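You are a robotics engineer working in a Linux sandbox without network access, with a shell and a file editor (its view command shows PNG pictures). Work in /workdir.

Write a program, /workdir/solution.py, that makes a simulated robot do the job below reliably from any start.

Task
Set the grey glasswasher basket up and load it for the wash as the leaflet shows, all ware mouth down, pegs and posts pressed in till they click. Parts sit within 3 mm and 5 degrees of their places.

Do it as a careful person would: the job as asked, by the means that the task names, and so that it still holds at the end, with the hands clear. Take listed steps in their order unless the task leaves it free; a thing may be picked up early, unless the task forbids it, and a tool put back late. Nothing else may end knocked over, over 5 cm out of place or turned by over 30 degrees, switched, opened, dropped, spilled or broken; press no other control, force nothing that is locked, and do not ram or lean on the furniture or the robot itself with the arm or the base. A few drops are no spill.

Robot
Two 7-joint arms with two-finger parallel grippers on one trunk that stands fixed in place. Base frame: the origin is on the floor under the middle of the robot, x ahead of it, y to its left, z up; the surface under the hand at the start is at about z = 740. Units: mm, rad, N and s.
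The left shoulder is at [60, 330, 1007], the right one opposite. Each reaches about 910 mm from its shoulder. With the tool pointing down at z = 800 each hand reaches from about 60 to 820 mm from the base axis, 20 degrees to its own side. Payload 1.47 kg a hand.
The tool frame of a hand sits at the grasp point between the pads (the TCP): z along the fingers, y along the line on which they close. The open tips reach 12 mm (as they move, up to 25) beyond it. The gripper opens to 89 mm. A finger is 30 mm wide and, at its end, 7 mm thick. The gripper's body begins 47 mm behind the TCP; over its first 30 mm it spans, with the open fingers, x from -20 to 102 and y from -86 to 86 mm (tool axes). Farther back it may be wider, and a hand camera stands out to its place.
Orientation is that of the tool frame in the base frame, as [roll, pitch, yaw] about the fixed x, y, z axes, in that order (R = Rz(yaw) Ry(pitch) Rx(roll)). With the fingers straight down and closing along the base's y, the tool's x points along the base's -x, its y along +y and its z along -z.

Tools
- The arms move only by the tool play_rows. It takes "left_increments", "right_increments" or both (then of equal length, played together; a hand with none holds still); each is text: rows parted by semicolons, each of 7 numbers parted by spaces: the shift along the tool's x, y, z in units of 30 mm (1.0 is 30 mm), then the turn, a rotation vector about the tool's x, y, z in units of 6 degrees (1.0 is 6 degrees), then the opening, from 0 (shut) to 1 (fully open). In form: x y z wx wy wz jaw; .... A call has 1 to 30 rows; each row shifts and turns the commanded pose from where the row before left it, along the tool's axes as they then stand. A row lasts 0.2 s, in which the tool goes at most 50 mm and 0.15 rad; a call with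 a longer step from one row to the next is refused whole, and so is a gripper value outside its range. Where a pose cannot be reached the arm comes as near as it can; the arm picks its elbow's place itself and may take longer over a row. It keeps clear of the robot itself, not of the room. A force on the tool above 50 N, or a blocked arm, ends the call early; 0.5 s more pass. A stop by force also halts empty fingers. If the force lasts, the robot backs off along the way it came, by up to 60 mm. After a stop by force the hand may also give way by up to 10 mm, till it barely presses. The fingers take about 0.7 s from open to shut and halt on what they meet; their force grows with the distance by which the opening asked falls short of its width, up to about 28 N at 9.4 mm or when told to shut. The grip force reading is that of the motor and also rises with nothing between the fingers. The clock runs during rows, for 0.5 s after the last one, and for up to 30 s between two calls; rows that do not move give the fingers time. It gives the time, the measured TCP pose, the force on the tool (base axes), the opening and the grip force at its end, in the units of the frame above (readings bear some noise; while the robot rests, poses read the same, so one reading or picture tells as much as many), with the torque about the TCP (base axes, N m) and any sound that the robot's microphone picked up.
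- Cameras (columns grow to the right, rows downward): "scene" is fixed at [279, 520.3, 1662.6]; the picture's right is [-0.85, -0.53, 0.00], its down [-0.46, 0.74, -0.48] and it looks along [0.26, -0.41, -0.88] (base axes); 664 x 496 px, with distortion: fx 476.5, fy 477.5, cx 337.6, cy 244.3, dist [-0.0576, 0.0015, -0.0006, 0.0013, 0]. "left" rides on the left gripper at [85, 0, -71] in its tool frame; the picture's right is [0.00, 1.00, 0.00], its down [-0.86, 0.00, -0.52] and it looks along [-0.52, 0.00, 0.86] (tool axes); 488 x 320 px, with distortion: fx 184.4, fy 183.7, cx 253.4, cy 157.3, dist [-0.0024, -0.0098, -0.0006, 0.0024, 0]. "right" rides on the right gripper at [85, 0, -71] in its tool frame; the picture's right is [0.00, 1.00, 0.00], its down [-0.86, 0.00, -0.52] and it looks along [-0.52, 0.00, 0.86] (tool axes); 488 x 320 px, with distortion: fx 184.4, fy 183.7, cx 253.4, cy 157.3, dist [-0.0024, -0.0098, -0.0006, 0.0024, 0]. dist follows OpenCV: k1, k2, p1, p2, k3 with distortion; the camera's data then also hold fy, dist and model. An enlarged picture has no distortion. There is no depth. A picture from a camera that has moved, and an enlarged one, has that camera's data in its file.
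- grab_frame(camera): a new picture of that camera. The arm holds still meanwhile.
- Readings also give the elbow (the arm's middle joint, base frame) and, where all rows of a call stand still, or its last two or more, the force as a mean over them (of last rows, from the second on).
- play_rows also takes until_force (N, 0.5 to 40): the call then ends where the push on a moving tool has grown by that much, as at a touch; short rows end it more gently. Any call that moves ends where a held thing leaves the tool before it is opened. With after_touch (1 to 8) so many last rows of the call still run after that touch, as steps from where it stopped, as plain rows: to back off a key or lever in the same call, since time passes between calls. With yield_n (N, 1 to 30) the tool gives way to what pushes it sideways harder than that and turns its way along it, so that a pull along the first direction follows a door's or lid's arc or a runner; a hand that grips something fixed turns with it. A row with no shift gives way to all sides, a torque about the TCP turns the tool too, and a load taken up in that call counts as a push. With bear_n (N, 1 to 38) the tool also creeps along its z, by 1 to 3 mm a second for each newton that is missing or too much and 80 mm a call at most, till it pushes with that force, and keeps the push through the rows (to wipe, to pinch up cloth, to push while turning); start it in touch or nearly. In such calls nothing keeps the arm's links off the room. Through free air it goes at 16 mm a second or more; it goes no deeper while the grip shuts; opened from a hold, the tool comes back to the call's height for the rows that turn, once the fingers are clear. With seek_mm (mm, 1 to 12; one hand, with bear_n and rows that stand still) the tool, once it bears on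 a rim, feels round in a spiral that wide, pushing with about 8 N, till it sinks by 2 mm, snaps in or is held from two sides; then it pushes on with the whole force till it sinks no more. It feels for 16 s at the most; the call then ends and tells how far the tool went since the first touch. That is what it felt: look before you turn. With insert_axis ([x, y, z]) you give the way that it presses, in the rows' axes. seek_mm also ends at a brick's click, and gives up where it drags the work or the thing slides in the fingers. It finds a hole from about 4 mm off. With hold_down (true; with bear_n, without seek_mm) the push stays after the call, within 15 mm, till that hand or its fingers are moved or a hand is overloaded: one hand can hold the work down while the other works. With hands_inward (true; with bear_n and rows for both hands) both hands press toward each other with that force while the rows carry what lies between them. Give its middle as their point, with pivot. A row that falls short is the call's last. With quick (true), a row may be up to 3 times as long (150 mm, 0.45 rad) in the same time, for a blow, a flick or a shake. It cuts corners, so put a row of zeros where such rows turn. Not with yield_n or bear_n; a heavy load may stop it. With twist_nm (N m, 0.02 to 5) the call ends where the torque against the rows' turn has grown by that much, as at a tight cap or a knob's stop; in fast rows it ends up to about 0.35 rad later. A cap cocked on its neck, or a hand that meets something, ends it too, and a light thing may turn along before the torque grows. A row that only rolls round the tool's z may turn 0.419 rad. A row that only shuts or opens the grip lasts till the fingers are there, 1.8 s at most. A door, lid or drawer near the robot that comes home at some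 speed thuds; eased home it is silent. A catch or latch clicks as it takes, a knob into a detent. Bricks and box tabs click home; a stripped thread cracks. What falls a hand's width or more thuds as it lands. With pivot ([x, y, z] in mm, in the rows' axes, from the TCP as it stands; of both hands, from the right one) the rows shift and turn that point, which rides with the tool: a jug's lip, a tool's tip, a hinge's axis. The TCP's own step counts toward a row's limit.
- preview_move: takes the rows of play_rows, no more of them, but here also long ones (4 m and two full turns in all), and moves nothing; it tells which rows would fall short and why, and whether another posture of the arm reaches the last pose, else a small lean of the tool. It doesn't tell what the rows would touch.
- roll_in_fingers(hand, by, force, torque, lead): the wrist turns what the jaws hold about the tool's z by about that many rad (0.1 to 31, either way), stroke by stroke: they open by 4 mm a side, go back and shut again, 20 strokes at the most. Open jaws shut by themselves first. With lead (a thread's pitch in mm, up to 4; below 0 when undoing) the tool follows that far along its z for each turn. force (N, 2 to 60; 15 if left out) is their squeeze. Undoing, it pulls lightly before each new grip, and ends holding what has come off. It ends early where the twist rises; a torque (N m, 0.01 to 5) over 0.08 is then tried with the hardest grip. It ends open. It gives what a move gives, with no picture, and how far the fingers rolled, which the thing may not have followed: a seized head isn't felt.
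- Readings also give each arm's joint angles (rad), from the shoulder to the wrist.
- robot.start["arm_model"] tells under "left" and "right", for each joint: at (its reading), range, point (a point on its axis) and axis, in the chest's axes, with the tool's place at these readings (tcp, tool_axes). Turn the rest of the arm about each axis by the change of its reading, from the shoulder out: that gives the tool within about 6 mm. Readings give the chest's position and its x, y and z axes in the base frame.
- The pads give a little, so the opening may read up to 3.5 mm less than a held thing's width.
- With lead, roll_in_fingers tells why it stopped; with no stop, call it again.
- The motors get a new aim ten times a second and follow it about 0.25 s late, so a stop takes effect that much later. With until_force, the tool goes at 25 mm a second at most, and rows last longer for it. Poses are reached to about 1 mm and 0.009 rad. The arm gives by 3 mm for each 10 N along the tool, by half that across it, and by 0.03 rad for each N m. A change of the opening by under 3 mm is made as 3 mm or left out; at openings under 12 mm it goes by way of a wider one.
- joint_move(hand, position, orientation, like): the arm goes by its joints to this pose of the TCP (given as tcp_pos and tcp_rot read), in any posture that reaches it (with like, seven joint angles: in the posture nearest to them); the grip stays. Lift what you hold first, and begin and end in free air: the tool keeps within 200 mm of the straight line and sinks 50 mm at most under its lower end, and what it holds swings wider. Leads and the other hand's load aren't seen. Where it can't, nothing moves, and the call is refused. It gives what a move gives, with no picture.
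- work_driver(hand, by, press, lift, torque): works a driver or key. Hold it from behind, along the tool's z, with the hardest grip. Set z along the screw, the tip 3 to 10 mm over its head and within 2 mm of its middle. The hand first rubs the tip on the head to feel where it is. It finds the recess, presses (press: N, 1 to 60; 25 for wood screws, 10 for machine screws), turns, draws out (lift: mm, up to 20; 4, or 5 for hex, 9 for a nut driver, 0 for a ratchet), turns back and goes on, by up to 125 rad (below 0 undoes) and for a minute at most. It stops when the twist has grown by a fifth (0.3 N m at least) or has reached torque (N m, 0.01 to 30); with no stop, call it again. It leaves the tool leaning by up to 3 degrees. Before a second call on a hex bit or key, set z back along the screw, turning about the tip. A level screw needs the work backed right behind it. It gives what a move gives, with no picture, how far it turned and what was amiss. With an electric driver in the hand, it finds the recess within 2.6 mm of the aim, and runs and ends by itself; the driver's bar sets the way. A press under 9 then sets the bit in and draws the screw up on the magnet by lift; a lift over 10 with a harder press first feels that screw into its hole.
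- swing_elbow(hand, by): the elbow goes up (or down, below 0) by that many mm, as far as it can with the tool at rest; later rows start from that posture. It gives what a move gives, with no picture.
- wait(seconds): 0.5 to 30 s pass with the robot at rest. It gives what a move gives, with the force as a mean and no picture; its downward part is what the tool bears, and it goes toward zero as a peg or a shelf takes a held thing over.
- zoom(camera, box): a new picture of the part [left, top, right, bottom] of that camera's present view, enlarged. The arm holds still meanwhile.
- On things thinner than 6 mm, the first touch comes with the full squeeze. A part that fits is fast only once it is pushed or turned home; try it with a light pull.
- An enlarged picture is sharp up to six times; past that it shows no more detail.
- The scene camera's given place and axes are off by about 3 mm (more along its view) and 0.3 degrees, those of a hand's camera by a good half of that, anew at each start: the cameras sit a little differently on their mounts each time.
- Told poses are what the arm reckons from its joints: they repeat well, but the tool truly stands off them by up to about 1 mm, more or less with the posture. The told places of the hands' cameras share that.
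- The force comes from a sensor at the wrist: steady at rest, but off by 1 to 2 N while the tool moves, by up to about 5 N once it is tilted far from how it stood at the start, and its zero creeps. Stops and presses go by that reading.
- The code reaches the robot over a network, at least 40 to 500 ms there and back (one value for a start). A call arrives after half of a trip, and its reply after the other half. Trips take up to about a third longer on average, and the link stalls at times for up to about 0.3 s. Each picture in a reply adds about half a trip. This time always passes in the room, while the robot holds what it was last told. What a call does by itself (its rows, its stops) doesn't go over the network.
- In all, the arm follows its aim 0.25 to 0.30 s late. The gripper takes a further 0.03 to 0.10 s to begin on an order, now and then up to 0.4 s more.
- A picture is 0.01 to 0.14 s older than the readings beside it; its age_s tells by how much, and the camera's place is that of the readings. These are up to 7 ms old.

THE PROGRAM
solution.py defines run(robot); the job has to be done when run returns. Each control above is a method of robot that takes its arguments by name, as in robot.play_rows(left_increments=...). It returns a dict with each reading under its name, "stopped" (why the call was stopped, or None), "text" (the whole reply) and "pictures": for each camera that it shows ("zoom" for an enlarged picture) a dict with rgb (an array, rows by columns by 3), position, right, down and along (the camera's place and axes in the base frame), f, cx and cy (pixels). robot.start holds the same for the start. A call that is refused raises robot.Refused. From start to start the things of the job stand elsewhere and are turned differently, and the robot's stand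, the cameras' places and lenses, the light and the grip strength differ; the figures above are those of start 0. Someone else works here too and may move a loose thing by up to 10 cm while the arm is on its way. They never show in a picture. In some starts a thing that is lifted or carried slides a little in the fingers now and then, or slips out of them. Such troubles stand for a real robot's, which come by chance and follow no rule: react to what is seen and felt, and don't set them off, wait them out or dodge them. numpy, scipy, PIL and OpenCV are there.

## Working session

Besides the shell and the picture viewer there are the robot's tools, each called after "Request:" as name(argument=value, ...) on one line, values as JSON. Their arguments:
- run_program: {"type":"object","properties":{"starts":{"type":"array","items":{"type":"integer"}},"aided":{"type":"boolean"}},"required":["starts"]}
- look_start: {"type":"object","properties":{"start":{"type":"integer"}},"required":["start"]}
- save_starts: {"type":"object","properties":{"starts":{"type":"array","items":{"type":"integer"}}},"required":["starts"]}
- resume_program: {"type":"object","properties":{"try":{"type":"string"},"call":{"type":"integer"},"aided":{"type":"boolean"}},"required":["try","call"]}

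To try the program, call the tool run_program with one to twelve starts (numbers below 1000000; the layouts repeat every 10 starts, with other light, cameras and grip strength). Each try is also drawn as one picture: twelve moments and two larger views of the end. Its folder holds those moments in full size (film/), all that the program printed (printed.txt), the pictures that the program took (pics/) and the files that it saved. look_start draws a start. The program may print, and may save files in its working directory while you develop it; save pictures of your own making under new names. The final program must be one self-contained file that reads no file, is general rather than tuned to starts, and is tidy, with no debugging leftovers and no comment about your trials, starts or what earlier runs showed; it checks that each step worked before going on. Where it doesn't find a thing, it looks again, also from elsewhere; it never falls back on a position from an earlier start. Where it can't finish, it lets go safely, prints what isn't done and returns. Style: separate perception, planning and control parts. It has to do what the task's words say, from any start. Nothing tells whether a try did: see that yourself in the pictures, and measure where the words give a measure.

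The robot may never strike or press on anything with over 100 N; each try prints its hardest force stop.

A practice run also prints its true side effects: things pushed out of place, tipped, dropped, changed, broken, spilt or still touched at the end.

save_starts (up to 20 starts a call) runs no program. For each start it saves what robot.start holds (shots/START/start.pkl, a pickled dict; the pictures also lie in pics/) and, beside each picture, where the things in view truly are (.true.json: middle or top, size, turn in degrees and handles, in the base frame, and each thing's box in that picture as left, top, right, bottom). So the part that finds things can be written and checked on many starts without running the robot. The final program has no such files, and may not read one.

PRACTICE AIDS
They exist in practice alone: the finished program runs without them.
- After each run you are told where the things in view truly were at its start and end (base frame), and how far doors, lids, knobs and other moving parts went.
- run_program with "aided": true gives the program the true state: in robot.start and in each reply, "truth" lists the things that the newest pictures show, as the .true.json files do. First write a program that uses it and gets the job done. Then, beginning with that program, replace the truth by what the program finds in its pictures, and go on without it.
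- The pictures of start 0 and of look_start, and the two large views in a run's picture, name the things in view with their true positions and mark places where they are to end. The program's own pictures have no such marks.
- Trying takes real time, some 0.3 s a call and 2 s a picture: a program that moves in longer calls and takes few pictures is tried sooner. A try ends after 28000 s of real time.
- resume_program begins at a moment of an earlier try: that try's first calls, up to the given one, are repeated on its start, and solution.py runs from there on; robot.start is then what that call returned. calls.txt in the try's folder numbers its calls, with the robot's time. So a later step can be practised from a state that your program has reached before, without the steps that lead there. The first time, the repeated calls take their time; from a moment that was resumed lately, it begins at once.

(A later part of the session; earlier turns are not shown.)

```bash
cd /workdir && cat dev/build.sh dev/dbg.py dev/inj.py dev/i2.py dev/replay.py dev/off.py dev/ed.py dev/x1.py
```

```text
#!/bin/bash
cd /workdir; cat src/*.py "$@" > solution.py; python -m pyflakes solution.py 2>/dev/null; python -c "import solution"

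# ---- debug wrappers (development only) ----
import time as _t, pickle as _pk, os as _os, traceback as _tb
np.set_printoptions(precision=2,suppress=True,linewidth=200)
_S={'t':0,'n':0,'pic':0,'depth':0,'calls':0}
_print=print
def _log(*a):
    with open('log.txt','a') as f: _print('[%5.0f #%d]'%(_S['t'],_S['calls']),' '*_S['depth'],*a,file=f)
def print(*a):
    with open('log.txt','a') as f: _print(*a,file=f)
    _S['said']=_S.get('said',0)+1
    if _S['said']<6 or str(a[0]).startswith(('not done','real','Traceback')): _print(*a)
def _d(t):
    if t is None: return 'None'
    if isinstance(t,Thing): return '<%s %s ax%s yaw%.1f s%.2f>'%(t.kind.name,t.pose[:3,3].round(1),t.axis.round(3),np.degrees(yaw_of(t.pose)),t.score)
    if isinstance(t,Grasp): return '<G p%s z%s w%.1f/%.1f c%.2f%s>'%(t.tool[:3,3].round(1),t.tool[:3,2].round(2),t.width,t.opening,t.cost,' ROUGH'*t.rough)
    if isinstance(t,np.ndarray) and t.shape==(4,4): return '<T %s z%s x%s>'%(t[:3,3].round(1),t[:3,2].round(2),t[:3,0].round(2))
    if isinstance(t,View): return 'v%d'%t.n
    if isinstance(t,(list,tuple)): return '['+' '.join(_d(x) for x in t[:12])+']'
    if isinstance(t,Arm): return t.side
    if isinstance(t,Place): return t.name
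    if isinstance(t,Kind): return t.name
    if isinstance(t,(float,np.floating)): return '%.2f'%t
    if isinstance(t,(bool,int,np.bool_)): return str(t)
    if isinstance(t,np.ndarray) and t.size<8: return str(t)
    return '.'
_call=Rig.call
def _c(self,control,**k):
    r=_call(self,control,**k); _S['calls']+=1; _S['t']=self.readings['time']
    if _S.get('trace'): a=_S['trace']; _log('   . F',a.reading('force'),'z %.1f'%a.pose[2,3],'xy',a.pose[:2,3].round(1),'lead',(a.aim-a.pose)[:3,3].round(1))
    odd=[l for l in r['text'].split('\n') if not l.startswith(('left_','right_','time','chest')) and 'joints allow' not in l and l.strip() and 'stops so far' not in l and 'every row is in reach' not in l]
    if odd and control not in('zoom','grab_frame'): _log('  ~',control,' | '.join(odd)[:230])
    return r
Rig.call=_c
_look=Arm.look
def _l(self,*a,**k):
    v=_look(self,*a,**k); _S['pic']+=1; v.n=_S['pic']; _os.makedirs('v',exist_ok=True)
    d=dict(v.__dict__); d['rgb']=np.clip(v.rgb,0,255).astype(np.uint8); d['blockers']=[(s.pose,s.half,s.round) for s in v.blockers]; d['tool']=self.pose; d['opening']=self.opening
    _pk.dump(d,open('v/%d.pkl'%v.n,'wb')); return v
Arm.look=_l
def _plain(x):
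    if isinstance(x,Thing): return ('T',x.kind.name,x.pose,x.score)
    if isinstance(x,View): return ('V',x.n,x.eye)
    if isinstance(x,Solid): return ('S',x.pose,x.half,x.round)
    if isinstance(x,Kind): return ('K',x.name)
    if isinstance(x,Grasp): return ('G',x.tool,x.width,x.cost,x.play,x.rough)
    if isinstance(x,Chain): return ('C','left' if x.shoulder[1]>0 else 'right')
    if isinstance(x,Place): return ('P',x.name)
    if isinstance(x,Scene): return ('Sc',_plain(x.basket),_plain(x.holder),_plain(x.fixtures),_plain(x.loose),[_plain(p.thing) for p in x.places],[p.clicked for p in x.places],_plain(x.vacated),list(x.misses),list(x.failed_tools))
    if isinstance(x,(list,tuple)): return [_plain(y) for y in x]
    if isinstance(x,(np.ndarray,float,int,np.floating,bool,np.bool_)) or x is None: return x
    return None
_REC=[]
def _wrap(owner,name,pre=False,post=True,inner=False,extra=None):
    f=owner[name] if isinstance(owner,dict) else getattr(owner,name)
    def g(*a,**k):
        if inner and _S.get('in'): return f(*a,**k)
        args=a if isinstance(owner,dict) or owner is Arm else a[1:]
        if pre: _log('>',name,*[_d(x) for x in args]); _S['depth']+=1
        t0=_t.time(); pa=_plain(a) if inner else None
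        if inner: _S['in']=True
        try: r=f(*a,**k)
        finally:
            if pre: _S['depth']-=1
            if inner: _S['in']=False
        tag=''
        if inner: _REC.append((name,pa if name not in('register','support','measure_mount') else None,{q:_plain(w) for q,w in k.items()},_plain(r))); tag='r%d'%(len(_REC)-1)
        if post: _log(name,tag,*([] if pre else [x for x in map(_d,args) if x!='.' and '. .' not in x and not x.startswith('<') and len(x)<40 and not x[1:2].isdigit()]),'->',_d(r),extra(*a) if extra else '','(%.0fs)'%(_t.time()-t0) if _t.time()-t0>1.5 else '')
        return r
    if isinstance(owner,dict): owner[name]=g
    else: setattr(owner,name,g)
for _n in 'find_fallen_dividers refit_divider right_way_up laid_flat fit_on_floor steady_fit refit_spigot fit find_round find_dividers find_in_hand measure_mount register holder_under support plan_pick plan_place plan_handover plan_lay_down'.split(): _wrap(globals(),_n,inner=True)
for _n in 'find_leaflet find_canisters'.split(): _wrap(globals(),_n,inner=True)
for _n in 'survey inspect look_round find_basket check_basket'.split(): _wrap(Scout,_n,pre=True,post=False)
for _n in 'pick mend hand_over lay_down seat press_home'.split(): _wrap(Handler,_n,pre=True,post=False)
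_wrap(Handler,'take',extra=lambda s,arm,*a:'w=%.1f F=%s'%(arm.opening,arm.reading('force')))
_wrap(Handler,'measure',extra=lambda s,place,*a:'ERR %s %.1fmm %.1fdeg s%.2f clicks %d'%((place.thing.pose-place.pose)[:3,3],place.error[0],place.error[1]/DEG,place.thing.score,s.rig.clicks))
_press=Arm.press
def _p(self,*a):
    _S['trace']=self; r=_press(self,*a); _S['trace']=None; return r
Arm.press=_p
_wrap(Arm,'press')
_wrap(Arm,'feel',extra=lambda arm,way,force,*a:'of %.1f f%s F=%s q=%s'%(np.linalg.norm(way),force,arm.reading('force'),arm.reading('joint angles')))
_wrap(Arm,'change_posture')
_route=Scout.route
def _r(self,arm,goal):
    t0=_t.time(); r=_route(self,arm,goal)
    if r is None or _t.time()-t0>3:
        _REC.append(('route',[_plain(self.scene),arm.side,goal,[(a.aim,a.pose,a.joints,a.opening,_plain(a.held)) for a in self.rig.arms]],{},None))
        _log('route r%d'%(len(_REC)-1),arm.side,_d(arm.aim),_d(goal),'NONE' if r is None else len(r),'(%.0fs)'%(_t.time()-t0))
    return r
Scout.route=_r
_wrap(Job,'review',pre=True,post=False)
_KINDS={k.name:k for k in [BASKET,HOLDER,LONG_DIVIDER,CROSS_DIVIDER,POST]+PEGS+WARE}
def _un(x):
    if isinstance(x,list): return [_un(y) for y in x]
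    if isinstance(x,tuple):
        if x[0]=='T': return Thing(_KINDS[x[1]],x[2],x[3])
        if x[0]=='S': return Solid(*x[1:])
    return x
_STATES={}
_adv=Job.advance
def _a(self,place):
    _STATES[_S['calls']]=(_plain(self.scene),[(a.aim,a.jaw,_plain(a.held),a.gains,list(a.mount_errors)) for a in self.rig.arms],dict((k,v) for k,v in self.rig.readings.items() if k not in('pictures','truth')))
    _pk.dump(_STATES,open('states.pkl','wb')); _pk.dump((_REC,{}),open('rec.pkl','wb'))
    if _S['t']>4300: raise SystemError('too long')
    return _adv(self,place)
Job.advance=_a
def _resume(robot,run_name,call):
    root='/workdir/runs/%s/'%run_name; now=robot.start
    robot.start=_pk.load(open(root+'start.pkl','rb')); _pk.dump(robot.start,open('start.pkl','wb'))
    job=Job(robot); sc,arms,readings=_pk.load(open(root+'states.pkl','rb'))[call]
    job.rig.readings.update(readings); job.rig.readings.update(now); _S['calls']=call
    s=job.scene; s.basket,s.holder,s.fixtures,s.loose=map(_un,sc[1:5])
    for p,t in zip(s.places,sc[5]): p.thing=_un(t)
    for p,c in zip(s.places,sc[6] if len(sc)>6 else [bool(p.thing and p.kind.stem) for p in s.places]): p.clicked=c
    if len(sc)>6: s.vacated,s.misses,s.failed_tools=_un(sc[7]),sc[8],sc[9]
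    for a,(aim,jaw,held,gains,me) in zip(job.rig.arms,arms): a.aim,a.jaw,a.held,a.gains,a.mount_errors=aim,jaw,_un(held),gains,me
    job.rig.call('wait',seconds=0.5); globals().get('AFTER',lambda j:(j.work(),j.finish()))(job)
_run=run
def run(robot):
    t0=_t.time()
    _pk.dump(robot.start,open('start.pkl','wb'))
    try: _resume(robot,*RESUME) if 'RESUME' in globals() else _run(robot)
    except Exception: print(_tb.format_exc())
    _pk.dump((_REC,{k:v for k,v in robot.start.items() if k!='pictures'}),open('rec.pkl','wb')); print('real %.0f s, sim %.0f s, %d lines'%(_t.time()-t0,_S['t'],_S.get('said',0)))

# ---- drop injection (development only) ----
_I={'left':None,'place':None}
_play0=Arm.play
def _playi(self,poses,**opt):
    if self.held and _I['left'] is not None and poses:
        if 'until_force' in opt or _I['left']>=len(poses) or len(poses)<3:
            _I['left']=max(0,_I['left']-len(poses)*('until_force' not in opt or opt['until_force']>10))
        else:
            k=_I['left']; _I['left']=None; part=poses[:k+3]
            while len(part)>30: _play0(self,part[:20]); part=part[20:]; k-=20
            (key,text),=self.rows(part).items(); rows=text.split(';'); w=min(1,(self.opening+20)/FULL_OPENING)
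            rows=[r if i<k else ' '.join(r.split()[:6]+['%.4f'%w]) for i,r in enumerate(rows)]
            self.rig.call('play_rows',**{key:';'.join(rows)}); self.aim=self.pose; self.jaw=w*FULL_OPENING
            load,self.held=self.load,None; self.set_jaw(0)
            _log('INJECT',_d(load)); raise Slipped('has slipped from the fingers',load)
    return _play0(self,poses,**opt)
Arm.play=_playi
_adv1=Job.advance
def _ai(self,place):
    if 'rng' not in _I: _I['rng']=np.random.default_rng(int(self.rig.robot.start['pictures']['scene']['rgb'].sum()))
    if place is not _I['place']:
        _I['place']=place; _I['n']=0; r=_I['rng']
        _I['left']=int(r.integers(6,42)) if r.random()<INJ(place) and not place.thing else None
    _I['n']+=1
    def skip(why):
        _log('SKIP',place.name,why,'truth:',[(k,v) for k,v in _I.get('truth',{}).items() if place.kind.name.split()[-1] in k[0]])
        if place.kind in DIVIDERS: raise SystemError('stuck at '+place.name)
        place.thing,place.clicked=Thing(place.kind,place.pose),True
    if _I['n']>INJ_TRIES: return skip('stuck')
    try: return _adv1(self,place)
    except Lost: skip('lost')
Job.advance=_ai
_call1=Rig.call
def _ct(self,control,**k):
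    r=_call1(self,control,**k)
    if r.get('truth') and control in('zoom','grab_frame'):
        _I.setdefault('all',[]).append((_S['calls'],_S['pic']+1,r['truth']))
        if _S['calls']%10==0: _pk.dump(_I['all'],open('truth.pkl','wb'))
    return r
Rig.call=_ct
INJ=lambda place: 0 if place.kind in DIVIDERS else 0.35 if place.kind in WARE else 0.45
INJ_TRIES=12
from off import *
KINDS={k.name:k for k in [BASKET,HOLDER,LONG_DIVIDER,CROSS_DIVIDER,POST]+PEGS+WARE}
class Run:
    def __init__(s,name):
        s.root='/workdir/runs/%s/'%name; s.start=pickle.load(open(s.root+'start.pkl','rb'))
        try: s.rec=pickle.load(open(s.root+'rec.pkl','rb'))[0]
        except Exception: s.rec=None
        s.chains={k:Chain(s.start,k) for k in('left','right')}; s.cache={}
    def view(s,n,eye=None):
        d=pickle.load(open(s.root+'v/%d.pkl'%n,'rb')); v=View.__new__(View); v.__dict__.update(d)
        v.rgb=v.rgb.astype(np.float32); v.blockers=[Solid(*b) for b in v.blockers]; v._images={}
        if eye is not None: v.eye=eye
        return v
    def un(s,x):
        if isinstance(x,list): return [s.un(y) for y in x]
        if isinstance(x,tuple):
            t=x[0]
            if t=='T': return Thing(KINDS[x[1]],x[2],x[3])
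            if t=='S': return Solid(*x[1:])
            if t=='V': return s.view(x[1],x[2])
            if t=='K': return KINDS.get(x[1])
            if t=='G': return Grasp(*x[1:])
            if t=='C': return s.chains[x[1]]
            if t=='P': return x
            if t=='Sc':
                sc=Scene(); sc.basket,sc.holder,sc.fixtures,sc.loose=map(s.un,x[1:5])
                for p,t in zip(sc.places,x[5]): p.thing=s.un(t)
                if len(x)>6: sc.vacated,sc.misses,sc.failed_tools=s.un(x[7]),x[8],x[9]
                return sc
        return x
    def args(s,k):
        name,a,kw,r=s.rec[k]; a=s.un(a); sc=next((x for x in a if isinstance(x,Scene)),None)
        for i,x in enumerate(a):
            if isinstance(x,tuple) and x[0]=='P': a[i]=next(p for p in sc.places if p.name==x[1])
            if sc and isinstance(x,Thing):
                a[i]=next((t for t in sc.loose if np.allclose(t.pose,x.pose)),x)
        return a,{q:s.un(w) for q,w in kw.items()},s.un(r)
    def call(s,k):
        a,kw,r=s.args(k); return getattr(sol_all,s.rec[k][0])(*a,**kw)
    def states(s): return pickle.load(open(s.root+'states.pkl','rb'))
import sys,glob,json,time,pickle
src=''.join(open(f).read() for f in sorted(glob.glob('/workdir/src/*.py')))
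open('/workdir/tmp/sol_all.py','w').write(src)
sys.path.insert(0,'/workdir/tmp')
from sol_all import *
import sol_all
np.set_printoptions(precision=2,suppress=True,linewidth=160)
def loadpic(f):
    d=json.load(open(f[:-4]+'.json')); d={k:(np.array(v,float) if isinstance(v,list) else v) for k,v in d.items()}
    d['rgb']=cv2.imread(f)[:,:,::-1].copy(); return d
def toolpose(pic):
    r,d,a=[np.array(pic[k]) for k in('right','down','along')]
    R=np.column_stack([-0.855*d-0.518*a,r,-0.518*d+0.855*a])
    return make_pose(pic['position']-R@np.array([85.5,0,-71.7]),R)
def mkview(f,gains=np.ones(3),err=np.zeros(3),w=88.9):
    p=loadpic(f); T=toolpose(p)
    return View(p,gains,err,[s.at(T) for s in finger_solids(w)+body_solids(w)])
def overlay(view,things,s=1,gamma=1.0):
    im=(255*(np.clip(view.rgb[:,:,::-1],0,255)/255)**gamma).astype(np.uint8); im=cv2.resize(im,None,fx=s,fy=s,interpolation=cv2.INTER_CUBIC)
    for t in things:
        P,_=outline(view,t); P=P[view.sees(P)]
        for u,v in view.project(P):
            x,y=int(round((u+.5)*s-.5)),int(round((v+.5)*s-.5)); im[y:y+1,x:x+1]=(255,0,255) if t.kind.colour in('green','light') else (0,255,0)
    return im
def tile(ims,n,f='/workdir/tmp/a.png'):
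    h=max(i.shape[0] for i in ims); w=max(i.shape[1] for i in ims)
    T=[np.pad(i,((0,h-i.shape[0]),(0,w-i.shape[1]),(0,0))) for i in ims]
    while len(T)%n: T.append(T[0]*0)
    cv2.imwrite(f,np.vstack([np.hstack(T[k:k+n]) for k in range(0,len(T),n)]))
def desc(t): return '%s %s ax %s yaw %.1f s=%.2f'%(t.kind.name,t.pose[:3,3].round(1),t.axis.round(2),np.degrees(yaw_of(t.pose)),t.score)
def wire(im,view,solids,col=(0,255,255),s=1):
    for so in solids:
        if so.round: segs=[np.vstack([c,c[:1]]) for c in (carry(so.pose,circle(so.half[0],24,z)) for z in(-so.half[2],so.half[2]))]
        else:
            C=so.corners(); segs=[np.linspace(C[i],C[j],12) for i in range(8) for j in range(i) if bin(i^j).count('1')==1]
        for P in segs:
            if (view.depth(P)>10).all(): cv2.polylines(im,[np.rint(((view.project(P)+.5)*s-.5)*4).astype(np.int32)],False,col,1,cv2.LINE_AA,2)
    return im
def sub(path,old,new):
    path='/workdir/src/'+path if '/' not in path else path
    s=open(path).read(); assert s.count(old)==1,(path,old,s.count(old)); open(path,'w').write(s.replace(old,new))
def between(path,a,b,new):
    path='/workdir/src/'+path if '/' not in path else path
    s=open(path).read(); i=s.index(a); j=s.index(b,i+1) if b else len(s); open(path,'w').write(s[:i]+new+s[j:])
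G,T,P,K,L,C,S,J='10_geometry.py 20_things.py 30_perception.py 40_kinematics.py 50_planning.py 60_control.py 65_skills.py 70_job.py'.split()
RESUME=('019_start49',39)
def AFTER(job):
    sc=job.scene; arm=job.rig.right; job.scout.park(job.rig.left)
    views=job.scout.close_views(carry(sc.holder.pose,np.array([[-143,-60,0],[-143,60,0],[-100,0,0]])),20,220)
    sc.holder=fit(sc.holder,views,(3,3,2,1e-4,1e-4,0.01),reaches=(3,2,1.2,0.8)); print('holder',_d(sc.holder),'table',sc.table)
    arm.set_jaw(0)
    yaw=yaw_of(sc.holder.pose)
    # blade parallel to the near edge
    for x,y in ((-165,95),(-152,95),(-148,95),(-144,95),(-138,95),(-132,95),(-126,95),(-110,95)):
        p=carry(sc.holder.pose,np.array([x,y,0.]))
        tool=make_pose(p+Z*(22+tip_reach(0)),pointing_down(yaw+np.pi/2))
        job.scout.travel(arm,tool); arm.settle(tool); arm.feel(-Z*34,3,1.5)
        print('real probe',x,y,'tip z %.1f'%(arm.pose[2,3]-tip_reach(0)),arm.reading('force'))
        arm.move(tool)
    job.scout.travel(arm,shifted(tool,Z*80)); arm.set_jaw(FULL_OPENING)
    p=carry(sc.holder.pose,np.array([[-143,117,0.]]))
    job.scout.go_to_view(arm,p,150,from_direction(unit(turn(Z*yaw)@np.array([0.1,-1,-0.45])),8)); arm.look(p,25)
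    job.scout.go_to_view(arm,p,150,from_direction(unit(turn(Z*yaw)@np.array([1,0,-0.3])),8)); arm.look(p,25)
```

```bash
cd /workdir/runs/025_start45 && grep -n "" log.txt | sed -n 60,150p | cut -c1-260
```

```text
60:[  103 #45]  plan_pick r52 far long divider -> [1.66 <G p[40.2 -0.   2.5] z[-0.41  0.   -0.91] w3.0/19.0 c1.07>]  (22s)
61:[  103 #45]  > pick <long divider [ 636.5 -171.8  794.1] ax[ 0. -0.  1.] yaw85.3 s0.94> [v24 v25] <G p[40.2 -0.   2.5] z[-0.41  0.   -0.91] w3.0/19.0 c1.07> left
62:[  119 #49]   fit r53 [v24 v25 v26] -> <long divider [ 636.4 -171.7  794.2] ax[ 0.01 -0.    1.  ] yaw85.3 s0.96>  
63:[  119 #49]   support r54 [v26] -> 1.00  
64:[  127 #53]   feel  left [ -1.13 -12.13 -27.42] 4 -> 31.19 of 30.0 f4 F=[-0.3  0.9 -0.1] q=[ 0.34  1.09  0.45  1.04 -0.03  0.87 -1.11] (2s)
65:[  128 #54]   take  left -> True w=2.9 F=[-0.6  1.2  0.5] (6s)
66:[  130 #55]   feel  left [ 0.  0. 24.] 4 -> 24.60 of 24.0 f20 F=[-0.3  1.  -0.5] q=[ 0.33  1.05  0.46  1.04 -0.03  0.91 -1.1 ] (3s)
67:[  130 #55]  plan_place r55 far long divider -> [0.24 <T [689.7 189.9 796.4] z[ 0.   -0.4  -0.91] x[ 0.01 -0.91  0.4 ]>]  
68:[  130 #55]  > seat left far long divider <T [689.7 189.9 796.4] z[ 0.   -0.4  -0.91] x[ 0.01 -0.91  0.4 ]>
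69:[  143 #60]   register r56 [.] -> True  
70:[  143 #60]   register r57 [.] -> True  
71:[  143 #60]   find_in_hand r58 [v27 v28] -> <long divider [689.8 149.9 854.9] ax[ 0. -0.  1.] yaw89.9 s0.99>  
72:[  152 #62]   feel  left [ -0.    -0.   -62.93] 5 -> 61.00 of 62.9 f5 F=[-0.1  0.6  3. ] q=[-0.25  0.83  0.47  1.49  0.1   0.85 -1.56] (10s)
73:[  156 #66]   register r59 [.] -> True  
74:[  156 #66]   register r60 [.] -> True  
75:[  156 #66]   fit r61 [v29 v30] -> <long divider [690.6 149.3 794. ] ax[-0.01 -0.    1.  ] yaw90.0 s0.95>  
76:[  156 #66]   measure  far long divider [v29 v30] -> None ERR [ 0.64 -0.4  -0.02] 0.8mm 0.3deg s0.95 clicks 0 
77:[  164 #68]  > inspect <long divider [ 687.1 -175.   793.1] ax[ 0. -0.  1.] yaw85.1 s0.92>
78:[  175 #73]   steady_fit r62 [v31 v32] -> <long divider [ 686.  -175.4  794.3] ax[ 0. -0.  1.] yaw85.3 s0.92>  (3s)
79:[  175 #73]   refit_divider r63 [v31 v32] -> <long divider [ 686.  -175.4  794.3] ax[ 0. -0.  1.] yaw85.3 s0.92>  (2s)
80:[  175 #73]  plan_pick r64 near long divider -> [0.75 <G p[-35.3   0.    4. ] z[ 0.21 -0.   -0.98] w3.0/19.0 c0.49>]  (6s)
81:[  175 #73]  plan_pick r65 near long divider -> [5.99 <G p[70.3  2.3 10.3] z[-0.41 -0.1  -0.91] w3.0/19.0 c4.93>]  (30s)
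82:[  175 #73]  > pick <long divider [ 686.  -175.4  794.3] ax[ 0. -0.  1.] yaw85.3 s0.92> [v31 v32] <G p[-35.3   0.    4. ] z[ 0.21 -0.   -0.98] w3.0/19.0 c0.49> right
83:[  191 #76]   fit r66 [v31 v32 v33] -> <long divider [ 686.1 -175.4  794.5] ax[0. 0. 1.] yaw85.3 s0.95>  
84:[  191 #76]   support r67 [v33] -> 1.00  
85:[  198 #79]   feel  right [  0.44   6.21 -29.35] 4 -> 29.96 of 30.0 f4 F=[ 0.  -0.1  0.3] q=[-0.42  0.88  0.74  1.52 -0.43  0.91 -1.12] (2s)
86:[  199 #80]   take  right -> True w=2.9 F=[0.3 0.  0.4] (7s)
87:[  201 #81]   feel  right [ 0.  0. 24.] 4 -> 24.20 of 24.0 f20 F=[-0.1  0.  -0.2] q=[-0.43  0.84  0.75  1.51 -0.41  0.95 -1.13] (3s)
88:[  201 #81]  plan_place r68 near long divider -> [0.15 <T [619.6 114.  797.8] z[-0.    0.21 -0.98] x[0.   0.98 0.21]>]  
89:[  201 #81]  > seat right near long divider <T [619.6 114.  797.8] z[-0.    0.21 -0.98] x[0.   0.98 0.21]>
90:[  214 #87]   register r69 -> True  
91:[  214 #87]   register r70 -> True  
92:[  214 #87]   find_in_hand r71 [v34 v35] -> <long divider [620.6 148.1 854.1] ax[0.04 0.01 1.  ] yaw89.8 s0.94>  
93:[  217 #91]   register r72 -> True  
94:[  217 #91]   register r73 -> True  
95:[  217 #91]   find_in_hand r74 [v36 v37] -> <long divider [620.1 149.3 845. ] ax[-0.01 -0.02  1.  ] yaw90.0 s0.99>  
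96:[  222 #92]     ~ play_rows stopped in row 15 (right hand): the force on the tool changed by as much as was asked; the commanded pose now lies on the row's line, as far along as the tool got
97:[  224 #93]     ~ play_rows stopped in row 5 (right hand): the force on the tool changed by as much as was asked; the commanded pose now lies on the row's line, as far along as the tool got
98:[  225 #94]     ~ play_rows stopped in row 4 (right hand): the force on the tool changed by as much as was asked; the commanded pose now lies on the row's line, as far along as the tool got
99:[  225 #94]   feel  right [ -0.    -0.   -53.04] 5 -> 27.60 of 53.0 f5 F=[-0.4 -0.9  1.2] q=[ 0.23  1.03  0.69  1.15 -0.49  0.98 -0.73] (11s)
100:[  228 #96]     ~ play_rows stopped in row 7 (right hand): the force on the tool changed by as much as was asked; the commanded pose now lies on the row's line, as far along as the tool got
101:[  230 #97]     ~ play_rows stopped in row 4 (right hand): the force on the tool changed by as much as was asked; the commanded pose now lies on the row's line, as far along as the tool got
102:[  230 #97]   feel  right [ -0.    -0.   -27.11] 5 -> 5.70 of 27.1 f5 F=[ 0.3 -0.7  1.5] q=[ 0.23  1.04  0.69  1.14 -0.48  0.97 -0.74] (5s)
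103:[  232 #99]     ~ play_rows stopped in row 3 (right hand): the force on the tool changed by as much as was asked; the commanded pose now lies on the row's line, as far along as the tool got
104:[  234 #100]     ~ play_rows stopped in row 4 (right hand): the force on the tool changed by as much as was asked; the commanded pose now lies on the row's line, as far along as the tool got
105:[  234 #100]   feel  right [ -0.    -0.   -23.32] 5 -> 1.50 of 23.3 f5 F=[-0.1  0.2  1. ] q=[ 0.23  1.04  0.68  1.14 -0.48  0.98 -0.74] (4s)
106:[  237 #102]     ~ play_rows stopped in row 8 (right hand): the force on the tool changed by as much as was asked; the commanded pose now lies on the row's line, as far along as the tool got
107:[  239 #103]     ~ play_rows stopped in row 4 (right hand): the force on the tool changed by as much as was asked; the commanded pose now lies on the row's line, as far along as the tool got
108:[  239 #103]   feel  right [ -0.    -0.   -23.24] 5 -> 7.10 of 23.2 f5 F=[-0.2 -0.9  1.9] q=[ 0.23  1.04  0.68  1.15 -0.48  0.96 -0.74] (5s)
109:[  241 #105]     ~ play_rows stopped in row 4 (right hand): the force on the tool changed by as much as was asked; the commanded pose now lies on the row's line, as far along as the tool got
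110:[  243 #106]     ~ play_rows stopped in row 4 (right hand): the force on the tool changed by as much as was asked; the commanded pose now lies on the row's line, as far along as the tool got
111:[  243 #106]   feel  right [ -0.    -0.   -17.48] 5 -> 1.90 of 17.5 f5 F=[0.  0.7 0.4] q=[ 0.24  1.04  0.67  1.14 -0.48  0.96 -0.74] (5s)
112:[  246 #107]   feel  right [ 0.    0.   38.18] 4 -> 38.50 of 38.2 f25 F=[-0.1  0.  -0.2] q=[ 0.24  1.    0.68  1.1  -0.46  1.04 -0.74] (3s)
113:near long divider: it did not go in
114:[  251 #109]  plan_place r75 near long divider -> [2.15 <T [619.7 115.6 798.3] z[ 0.01  0.21 -0.98] x[-0.    0.98  0.21]>]  
115:[  251 #109]  > seat right near long divider <T [619.7 115.6 798.3] z[ 0.01  0.21 -0.98] x[-0.    0.98  0.21]>
116:[  258 #114]   register r76 -> True  
117:[  258 #114]   register r77 -> True  
118:[  258 #114]   find_in_hand r78 [v38 v39] -> <long divider [619.1 145.1 862.1] ax[-0.01 -0.17  0.98] yaw89.9 s0.82>  (7s)
119:near long divider: the long divider has shifted in the fingers
120:[  258 #115]  route r79 left <T [518.4 235.4 956.7] z[ 0.42 -0.41 -0.81] x[-0.76  0.33 -0.56]> <T [520. 470. 980.] z[ 0. -0. -1.] x[1. 0. 0.]> 22 (3s)
121:[  268 #116]  plan_place r80 near long divider -> [inf None]  
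122:[  268 #116]  plan_handover r81 near long divider -> None  (10s)
123:[  268 #116]  > lay_down right
124:[  268 #116]   plan_lay_down r82 -> None  
125:near long divider: there is no free spot
126:[  268 #116]  plan_place r83 near long divider -> [inf None]  
127:[  268 #116]  plan_handover r84 near long divider -> None  (9s)
128:[  268 #116]  > lay_down right
129:[  268 #116]   plan_lay_down r85 -> None  
130:near long divider: there is no free spot
131:[  268 #116]  plan_place r86 near long divider -> [inf None]  
132:[  268 #116]  plan_handover r87 near long divider -> None  (11s)
133:[  268 #116]  > lay_down right
134:[  268 #116]   plan_lay_down r88 -> None  
135:near long divider: there is no free spot
136:[  268 #116]  plan_place r89 near long divider -> [inf None]  
137:[  268 #116]  plan_handover r90 near long divider -> None  (21s)
138:[  268 #116]  > lay_down right
139:[  268 #116]   plan_lay_down r91 -> None  
140:near long divider: there is no free spot
141:[  268 #116]  plan_place r92 near long divider -> [inf None]  
142:[  268 #116]  plan_handover r93 near long divider -> None  (17s)
143:[  268 #116]  > lay_down right
144:[  268 #116]   plan_lay_down r94 -> None  
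145:near long divider: there is no free spot
146:[  268 #116]  plan_place r95 near long divider -> [inf None]  
147:[  268 #116]  plan_handover r96 near long divider -> None  (14s)
148:[  268 #116]  > lay_down right
149:[  268 #116]   plan_lay_down r97 -> None  
150:near long divider: there is no free spot
```

```bash
cd /workdir/runs/025_start46 && grep -n "red peg" log.txt | head -40 | cut -c1-260
```

```text
27:[   31 #21]  > survey [long divider cross divider red peg green peg orange peg post]
37:[   62 #39]   find_round r30 red peg [v13 v15 v17 v19 v21 v22] [-509.62  185.38] 8 -> [<red peg [ 357.3 -329.7  757.3] ax[ 0.41  0.91 -0.04] yaw-24.1 s0.97> <red peg [ 356.3 -452.1  756.8] ax[-0.05 -0.85 -0.53] yaw-0.4 s0.89>]  (17s)
38:[   62 #39]   refit_spigot r31 [v13 v15 v17 v19 v21 v22] -> <red peg [ 356.2 -450.7  757.3] ax[-0.01 -0.9  -0.44] yaw0.9 s0.84>  
166:[  362 #172]  > inspect <red peg [ 357.3 -329.7  757.3] ax[ 0.41  0.91 -0.04] yaw-24.1 s0.97>
168:[  377 #177]   find_round r126 red peg [v64 v65] [-379.69 -259.69] 8 -> [<red peg [ 355.6 -330.5  756.7] ax[ 0.42  0.91 -0.04] yaw-24.9 s0.99>]  (2s)
173:[  377 #177]   fit r131 [v64 v65] -> <red peg [ 355.5 -330.4  756.7] ax[ 0.42  0.9  -0.04] yaw-25.1 s0.99>  
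174:[  377 #177]   refit_spigot r132 [v64 v65] -> <red peg [ 355.4 -330.4  756.7] ax[ 0.43  0.9  -0.04] yaw-25.6 s1.00>  
175:[  377 #177]   laid_flat r133 [v64 v65] -> <red peg [ 355.6 -330.5  756.9] ax[ 0.42  0.91 -0.  ] yaw-24.8 s1.00>  
176:[  377 #177]  plan_pick r134 red peg -> [7.21 <G p[ -0. -24.  19.] z[ 0.    0.87 -0.5 ] w18.0/31.0 c0.21>]  (89s)
177:[  377 #177]  plan_pick r135 red peg -> [6.95 <G p[ -0.  -22.   12.7] z[ 0.    0.97 -0.26] w18.0/31.0 c0.00>]  (104s)
178:[  377 #177]  > pick <red peg [ 355.6 -330.5  756.9] ax[ 0.42  0.91 -0.  ] yaw-24.8 s1.00> [v64 v65] <G p[ -0.  -22.   12.7] z[ 0.    0.97 -0.26] w18.0/31.0 c0.00> left
179:[  419 #181]   fit r136 [v64 v65 v66] -> <red peg [ 355.5 -330.5  757.3] ax[ 0.42  0.91 -0.02] yaw-24.8 s0.98>  
184:[  428 #185]  plan_place r138 red peg -> [inf None]  
185:[  428 #185]  plan_handover r139 red peg -> None  (7s)
191:[  445 #193]  > inspect <red peg [330.  139.2 770.2] ax[1.   0.09 0.  ] yaw-84.9 s1.00>
192:[  454 #198]   find_round r141 red peg [v67 v68] [ 80.16 200.16] 8 -> [<red peg [376.3 132.2 749.2] ax[-0.81  0.58  0.01] yaw54.0 s0.98>]  (3s)
199:[  454 #198]   fit r148 [v67 v68] -> <red peg [332.  143.6 767.1] ax[ 1.    0.09 -0.01] yaw-84.7 s0.03>  
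200:[  454 #198]   refit_spigot r149 [v67 v68] -> <red peg [346.5 142.2 765.7] ax[-1.   -0.03  0.04] yaw-88.4 s0.00>  
201:[  454 #198]   laid_flat r150 [v67 v68] -> <red peg [346.5 142.2 765.7] ax[-1.   -0.03  0.04] yaw-88.4 s0.00>  
202:[  454 #198]  > look_round <red peg [330.  139.2 770.2] ax[1.   0.09 0.  ] yaw-84.9 s1.00>
203:[  472 #204]   find_round r151 red peg [v69 v70 v71] [  5.16 275.16] 8 -> [<red peg [376.6 132.2 749.8] ax[-0.81  0.58  0.03] yaw53.1 s0.91>]  (3s)
204:[  472 #204]   find_round r152 red peg [v69 v70 v71] [  5.16 275.16] 8 -> [<red peg [375.8 134.4 743.1] ax[-0.71  0.4   0.58] yaw22.9 s0.85>]  (3s)
205:[  472 #204]  > inspect <red peg [376.6 132.2 749.8] ax[-0.81  0.58  0.03] yaw53.1 s0.91>
206:[  481 #208]   find_round r153 red peg [v72 v73] [ 78.58 198.58] 8 -> [<red peg [376.6 131.4 749. ] ax[-0.81  0.59  0.01] yaw53.9 s0.96>]  (4s)
210:[  481 #208]   fit r157 [v72 v73] -> <red peg [376.5 131.4 748.8] ax[-0.81  0.59  0.02] yaw53.2 s0.94>  
211:[  481 #208]   refit_spigot r158 [v72 v73] -> <red peg [376.5 131.4 748.6] ax[-0.81  0.59  0.02] yaw53.4 s0.95>  
212:[  481 #208]   laid_flat r159 [v72 v73] -> <red peg [376.6 131.3 748.9] ax[-0.81  0.59  0.  ] yaw54.1 s0.95>  
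213:[  481 #208]  plan_pick r160 red peg -> [inf None]  (32s)
214:[  481 #208]  plan_pick r161 red peg -> [inf None]  (33s)
215:[  481 #208]  plan_pick r162 red peg -> [8.62 <G p[ -0.  -23.   21.2] z[ 0.    0.97 -0.26] w18.0/24.0 c0.71>]  (38s)
216:[  481 #208]  plan_pick r163 red peg -> [8.54 <G p[ -0.  -20.2  15.5] z[0. 1. 0.] w18.0/24.0 c0.86>]  (26s)
218:[  522 #212]   find_round r164 red peg [v74 v75] [ 67.72 187.72] 8 -> [<red peg [376.7 132.3 750.5] ax[-0.81  0.58 -0.01] yaw54.1 s0.97>]  
239:[  573 #230]  > inspect <red peg [ 356.3 -452.1  756.8] ax[-0.05 -0.85 -0.53] yaw-0.4 s0.89>
240:[  585 #235]   find_round r177 red peg [v77 v78] [-521.42 -401.42] 8 -> [<red peg [ 355.6 -452.2  754.3] ax[ 0.02 -0.   -1.  ] yaw-1.1 s0.58>]  
241:[  585 #235]   refit_spigot r178 [v77 v78] -> <red peg [ 355.6 -452.1  754.1] ax[ 0.03  0.01 -1.  ] yaw-2.1 s0.61>  
246:[  585 #235]   fit r183 [v77 v78] -> <red peg [ 354.3 -454.8  751.1] ax[ 0.14 -0.69 -0.71] yaw9.7 s0.42>  
247:[  585 #235]   refit_spigot r184 [v77 v78] -> <red peg [ 357.6 -461.8  741.6] ax[-0.16  0.73  0.67] yaw13.5 s0.46>  
248:[  585 #235]   laid_flat r185 [v77 v78] -> <red peg [ 357.6 -461.8  741.6] ax[-0.16  0.73  0.67] yaw13.5 s0.46>  
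249:[  585 #235]  > look_round <red peg [ 356.3 -452.1  756.8] ax[-0.05 -0.85 -0.53] yaw-0.4 s0.89>
250:[  601 #241]   find_round r186 red peg [v79 v80 v81] [-596.42 -326.42] 8 -> [<red peg [ 493.7 -595.4  749.2] ax[-0.1   0.91  0.39] yaw6.3 s0.65> <red peg [ 356.6 -453.8  738.5] ax[-0.1   0.07  0.99] yaw1.4 s0.61>]  (5s)
```

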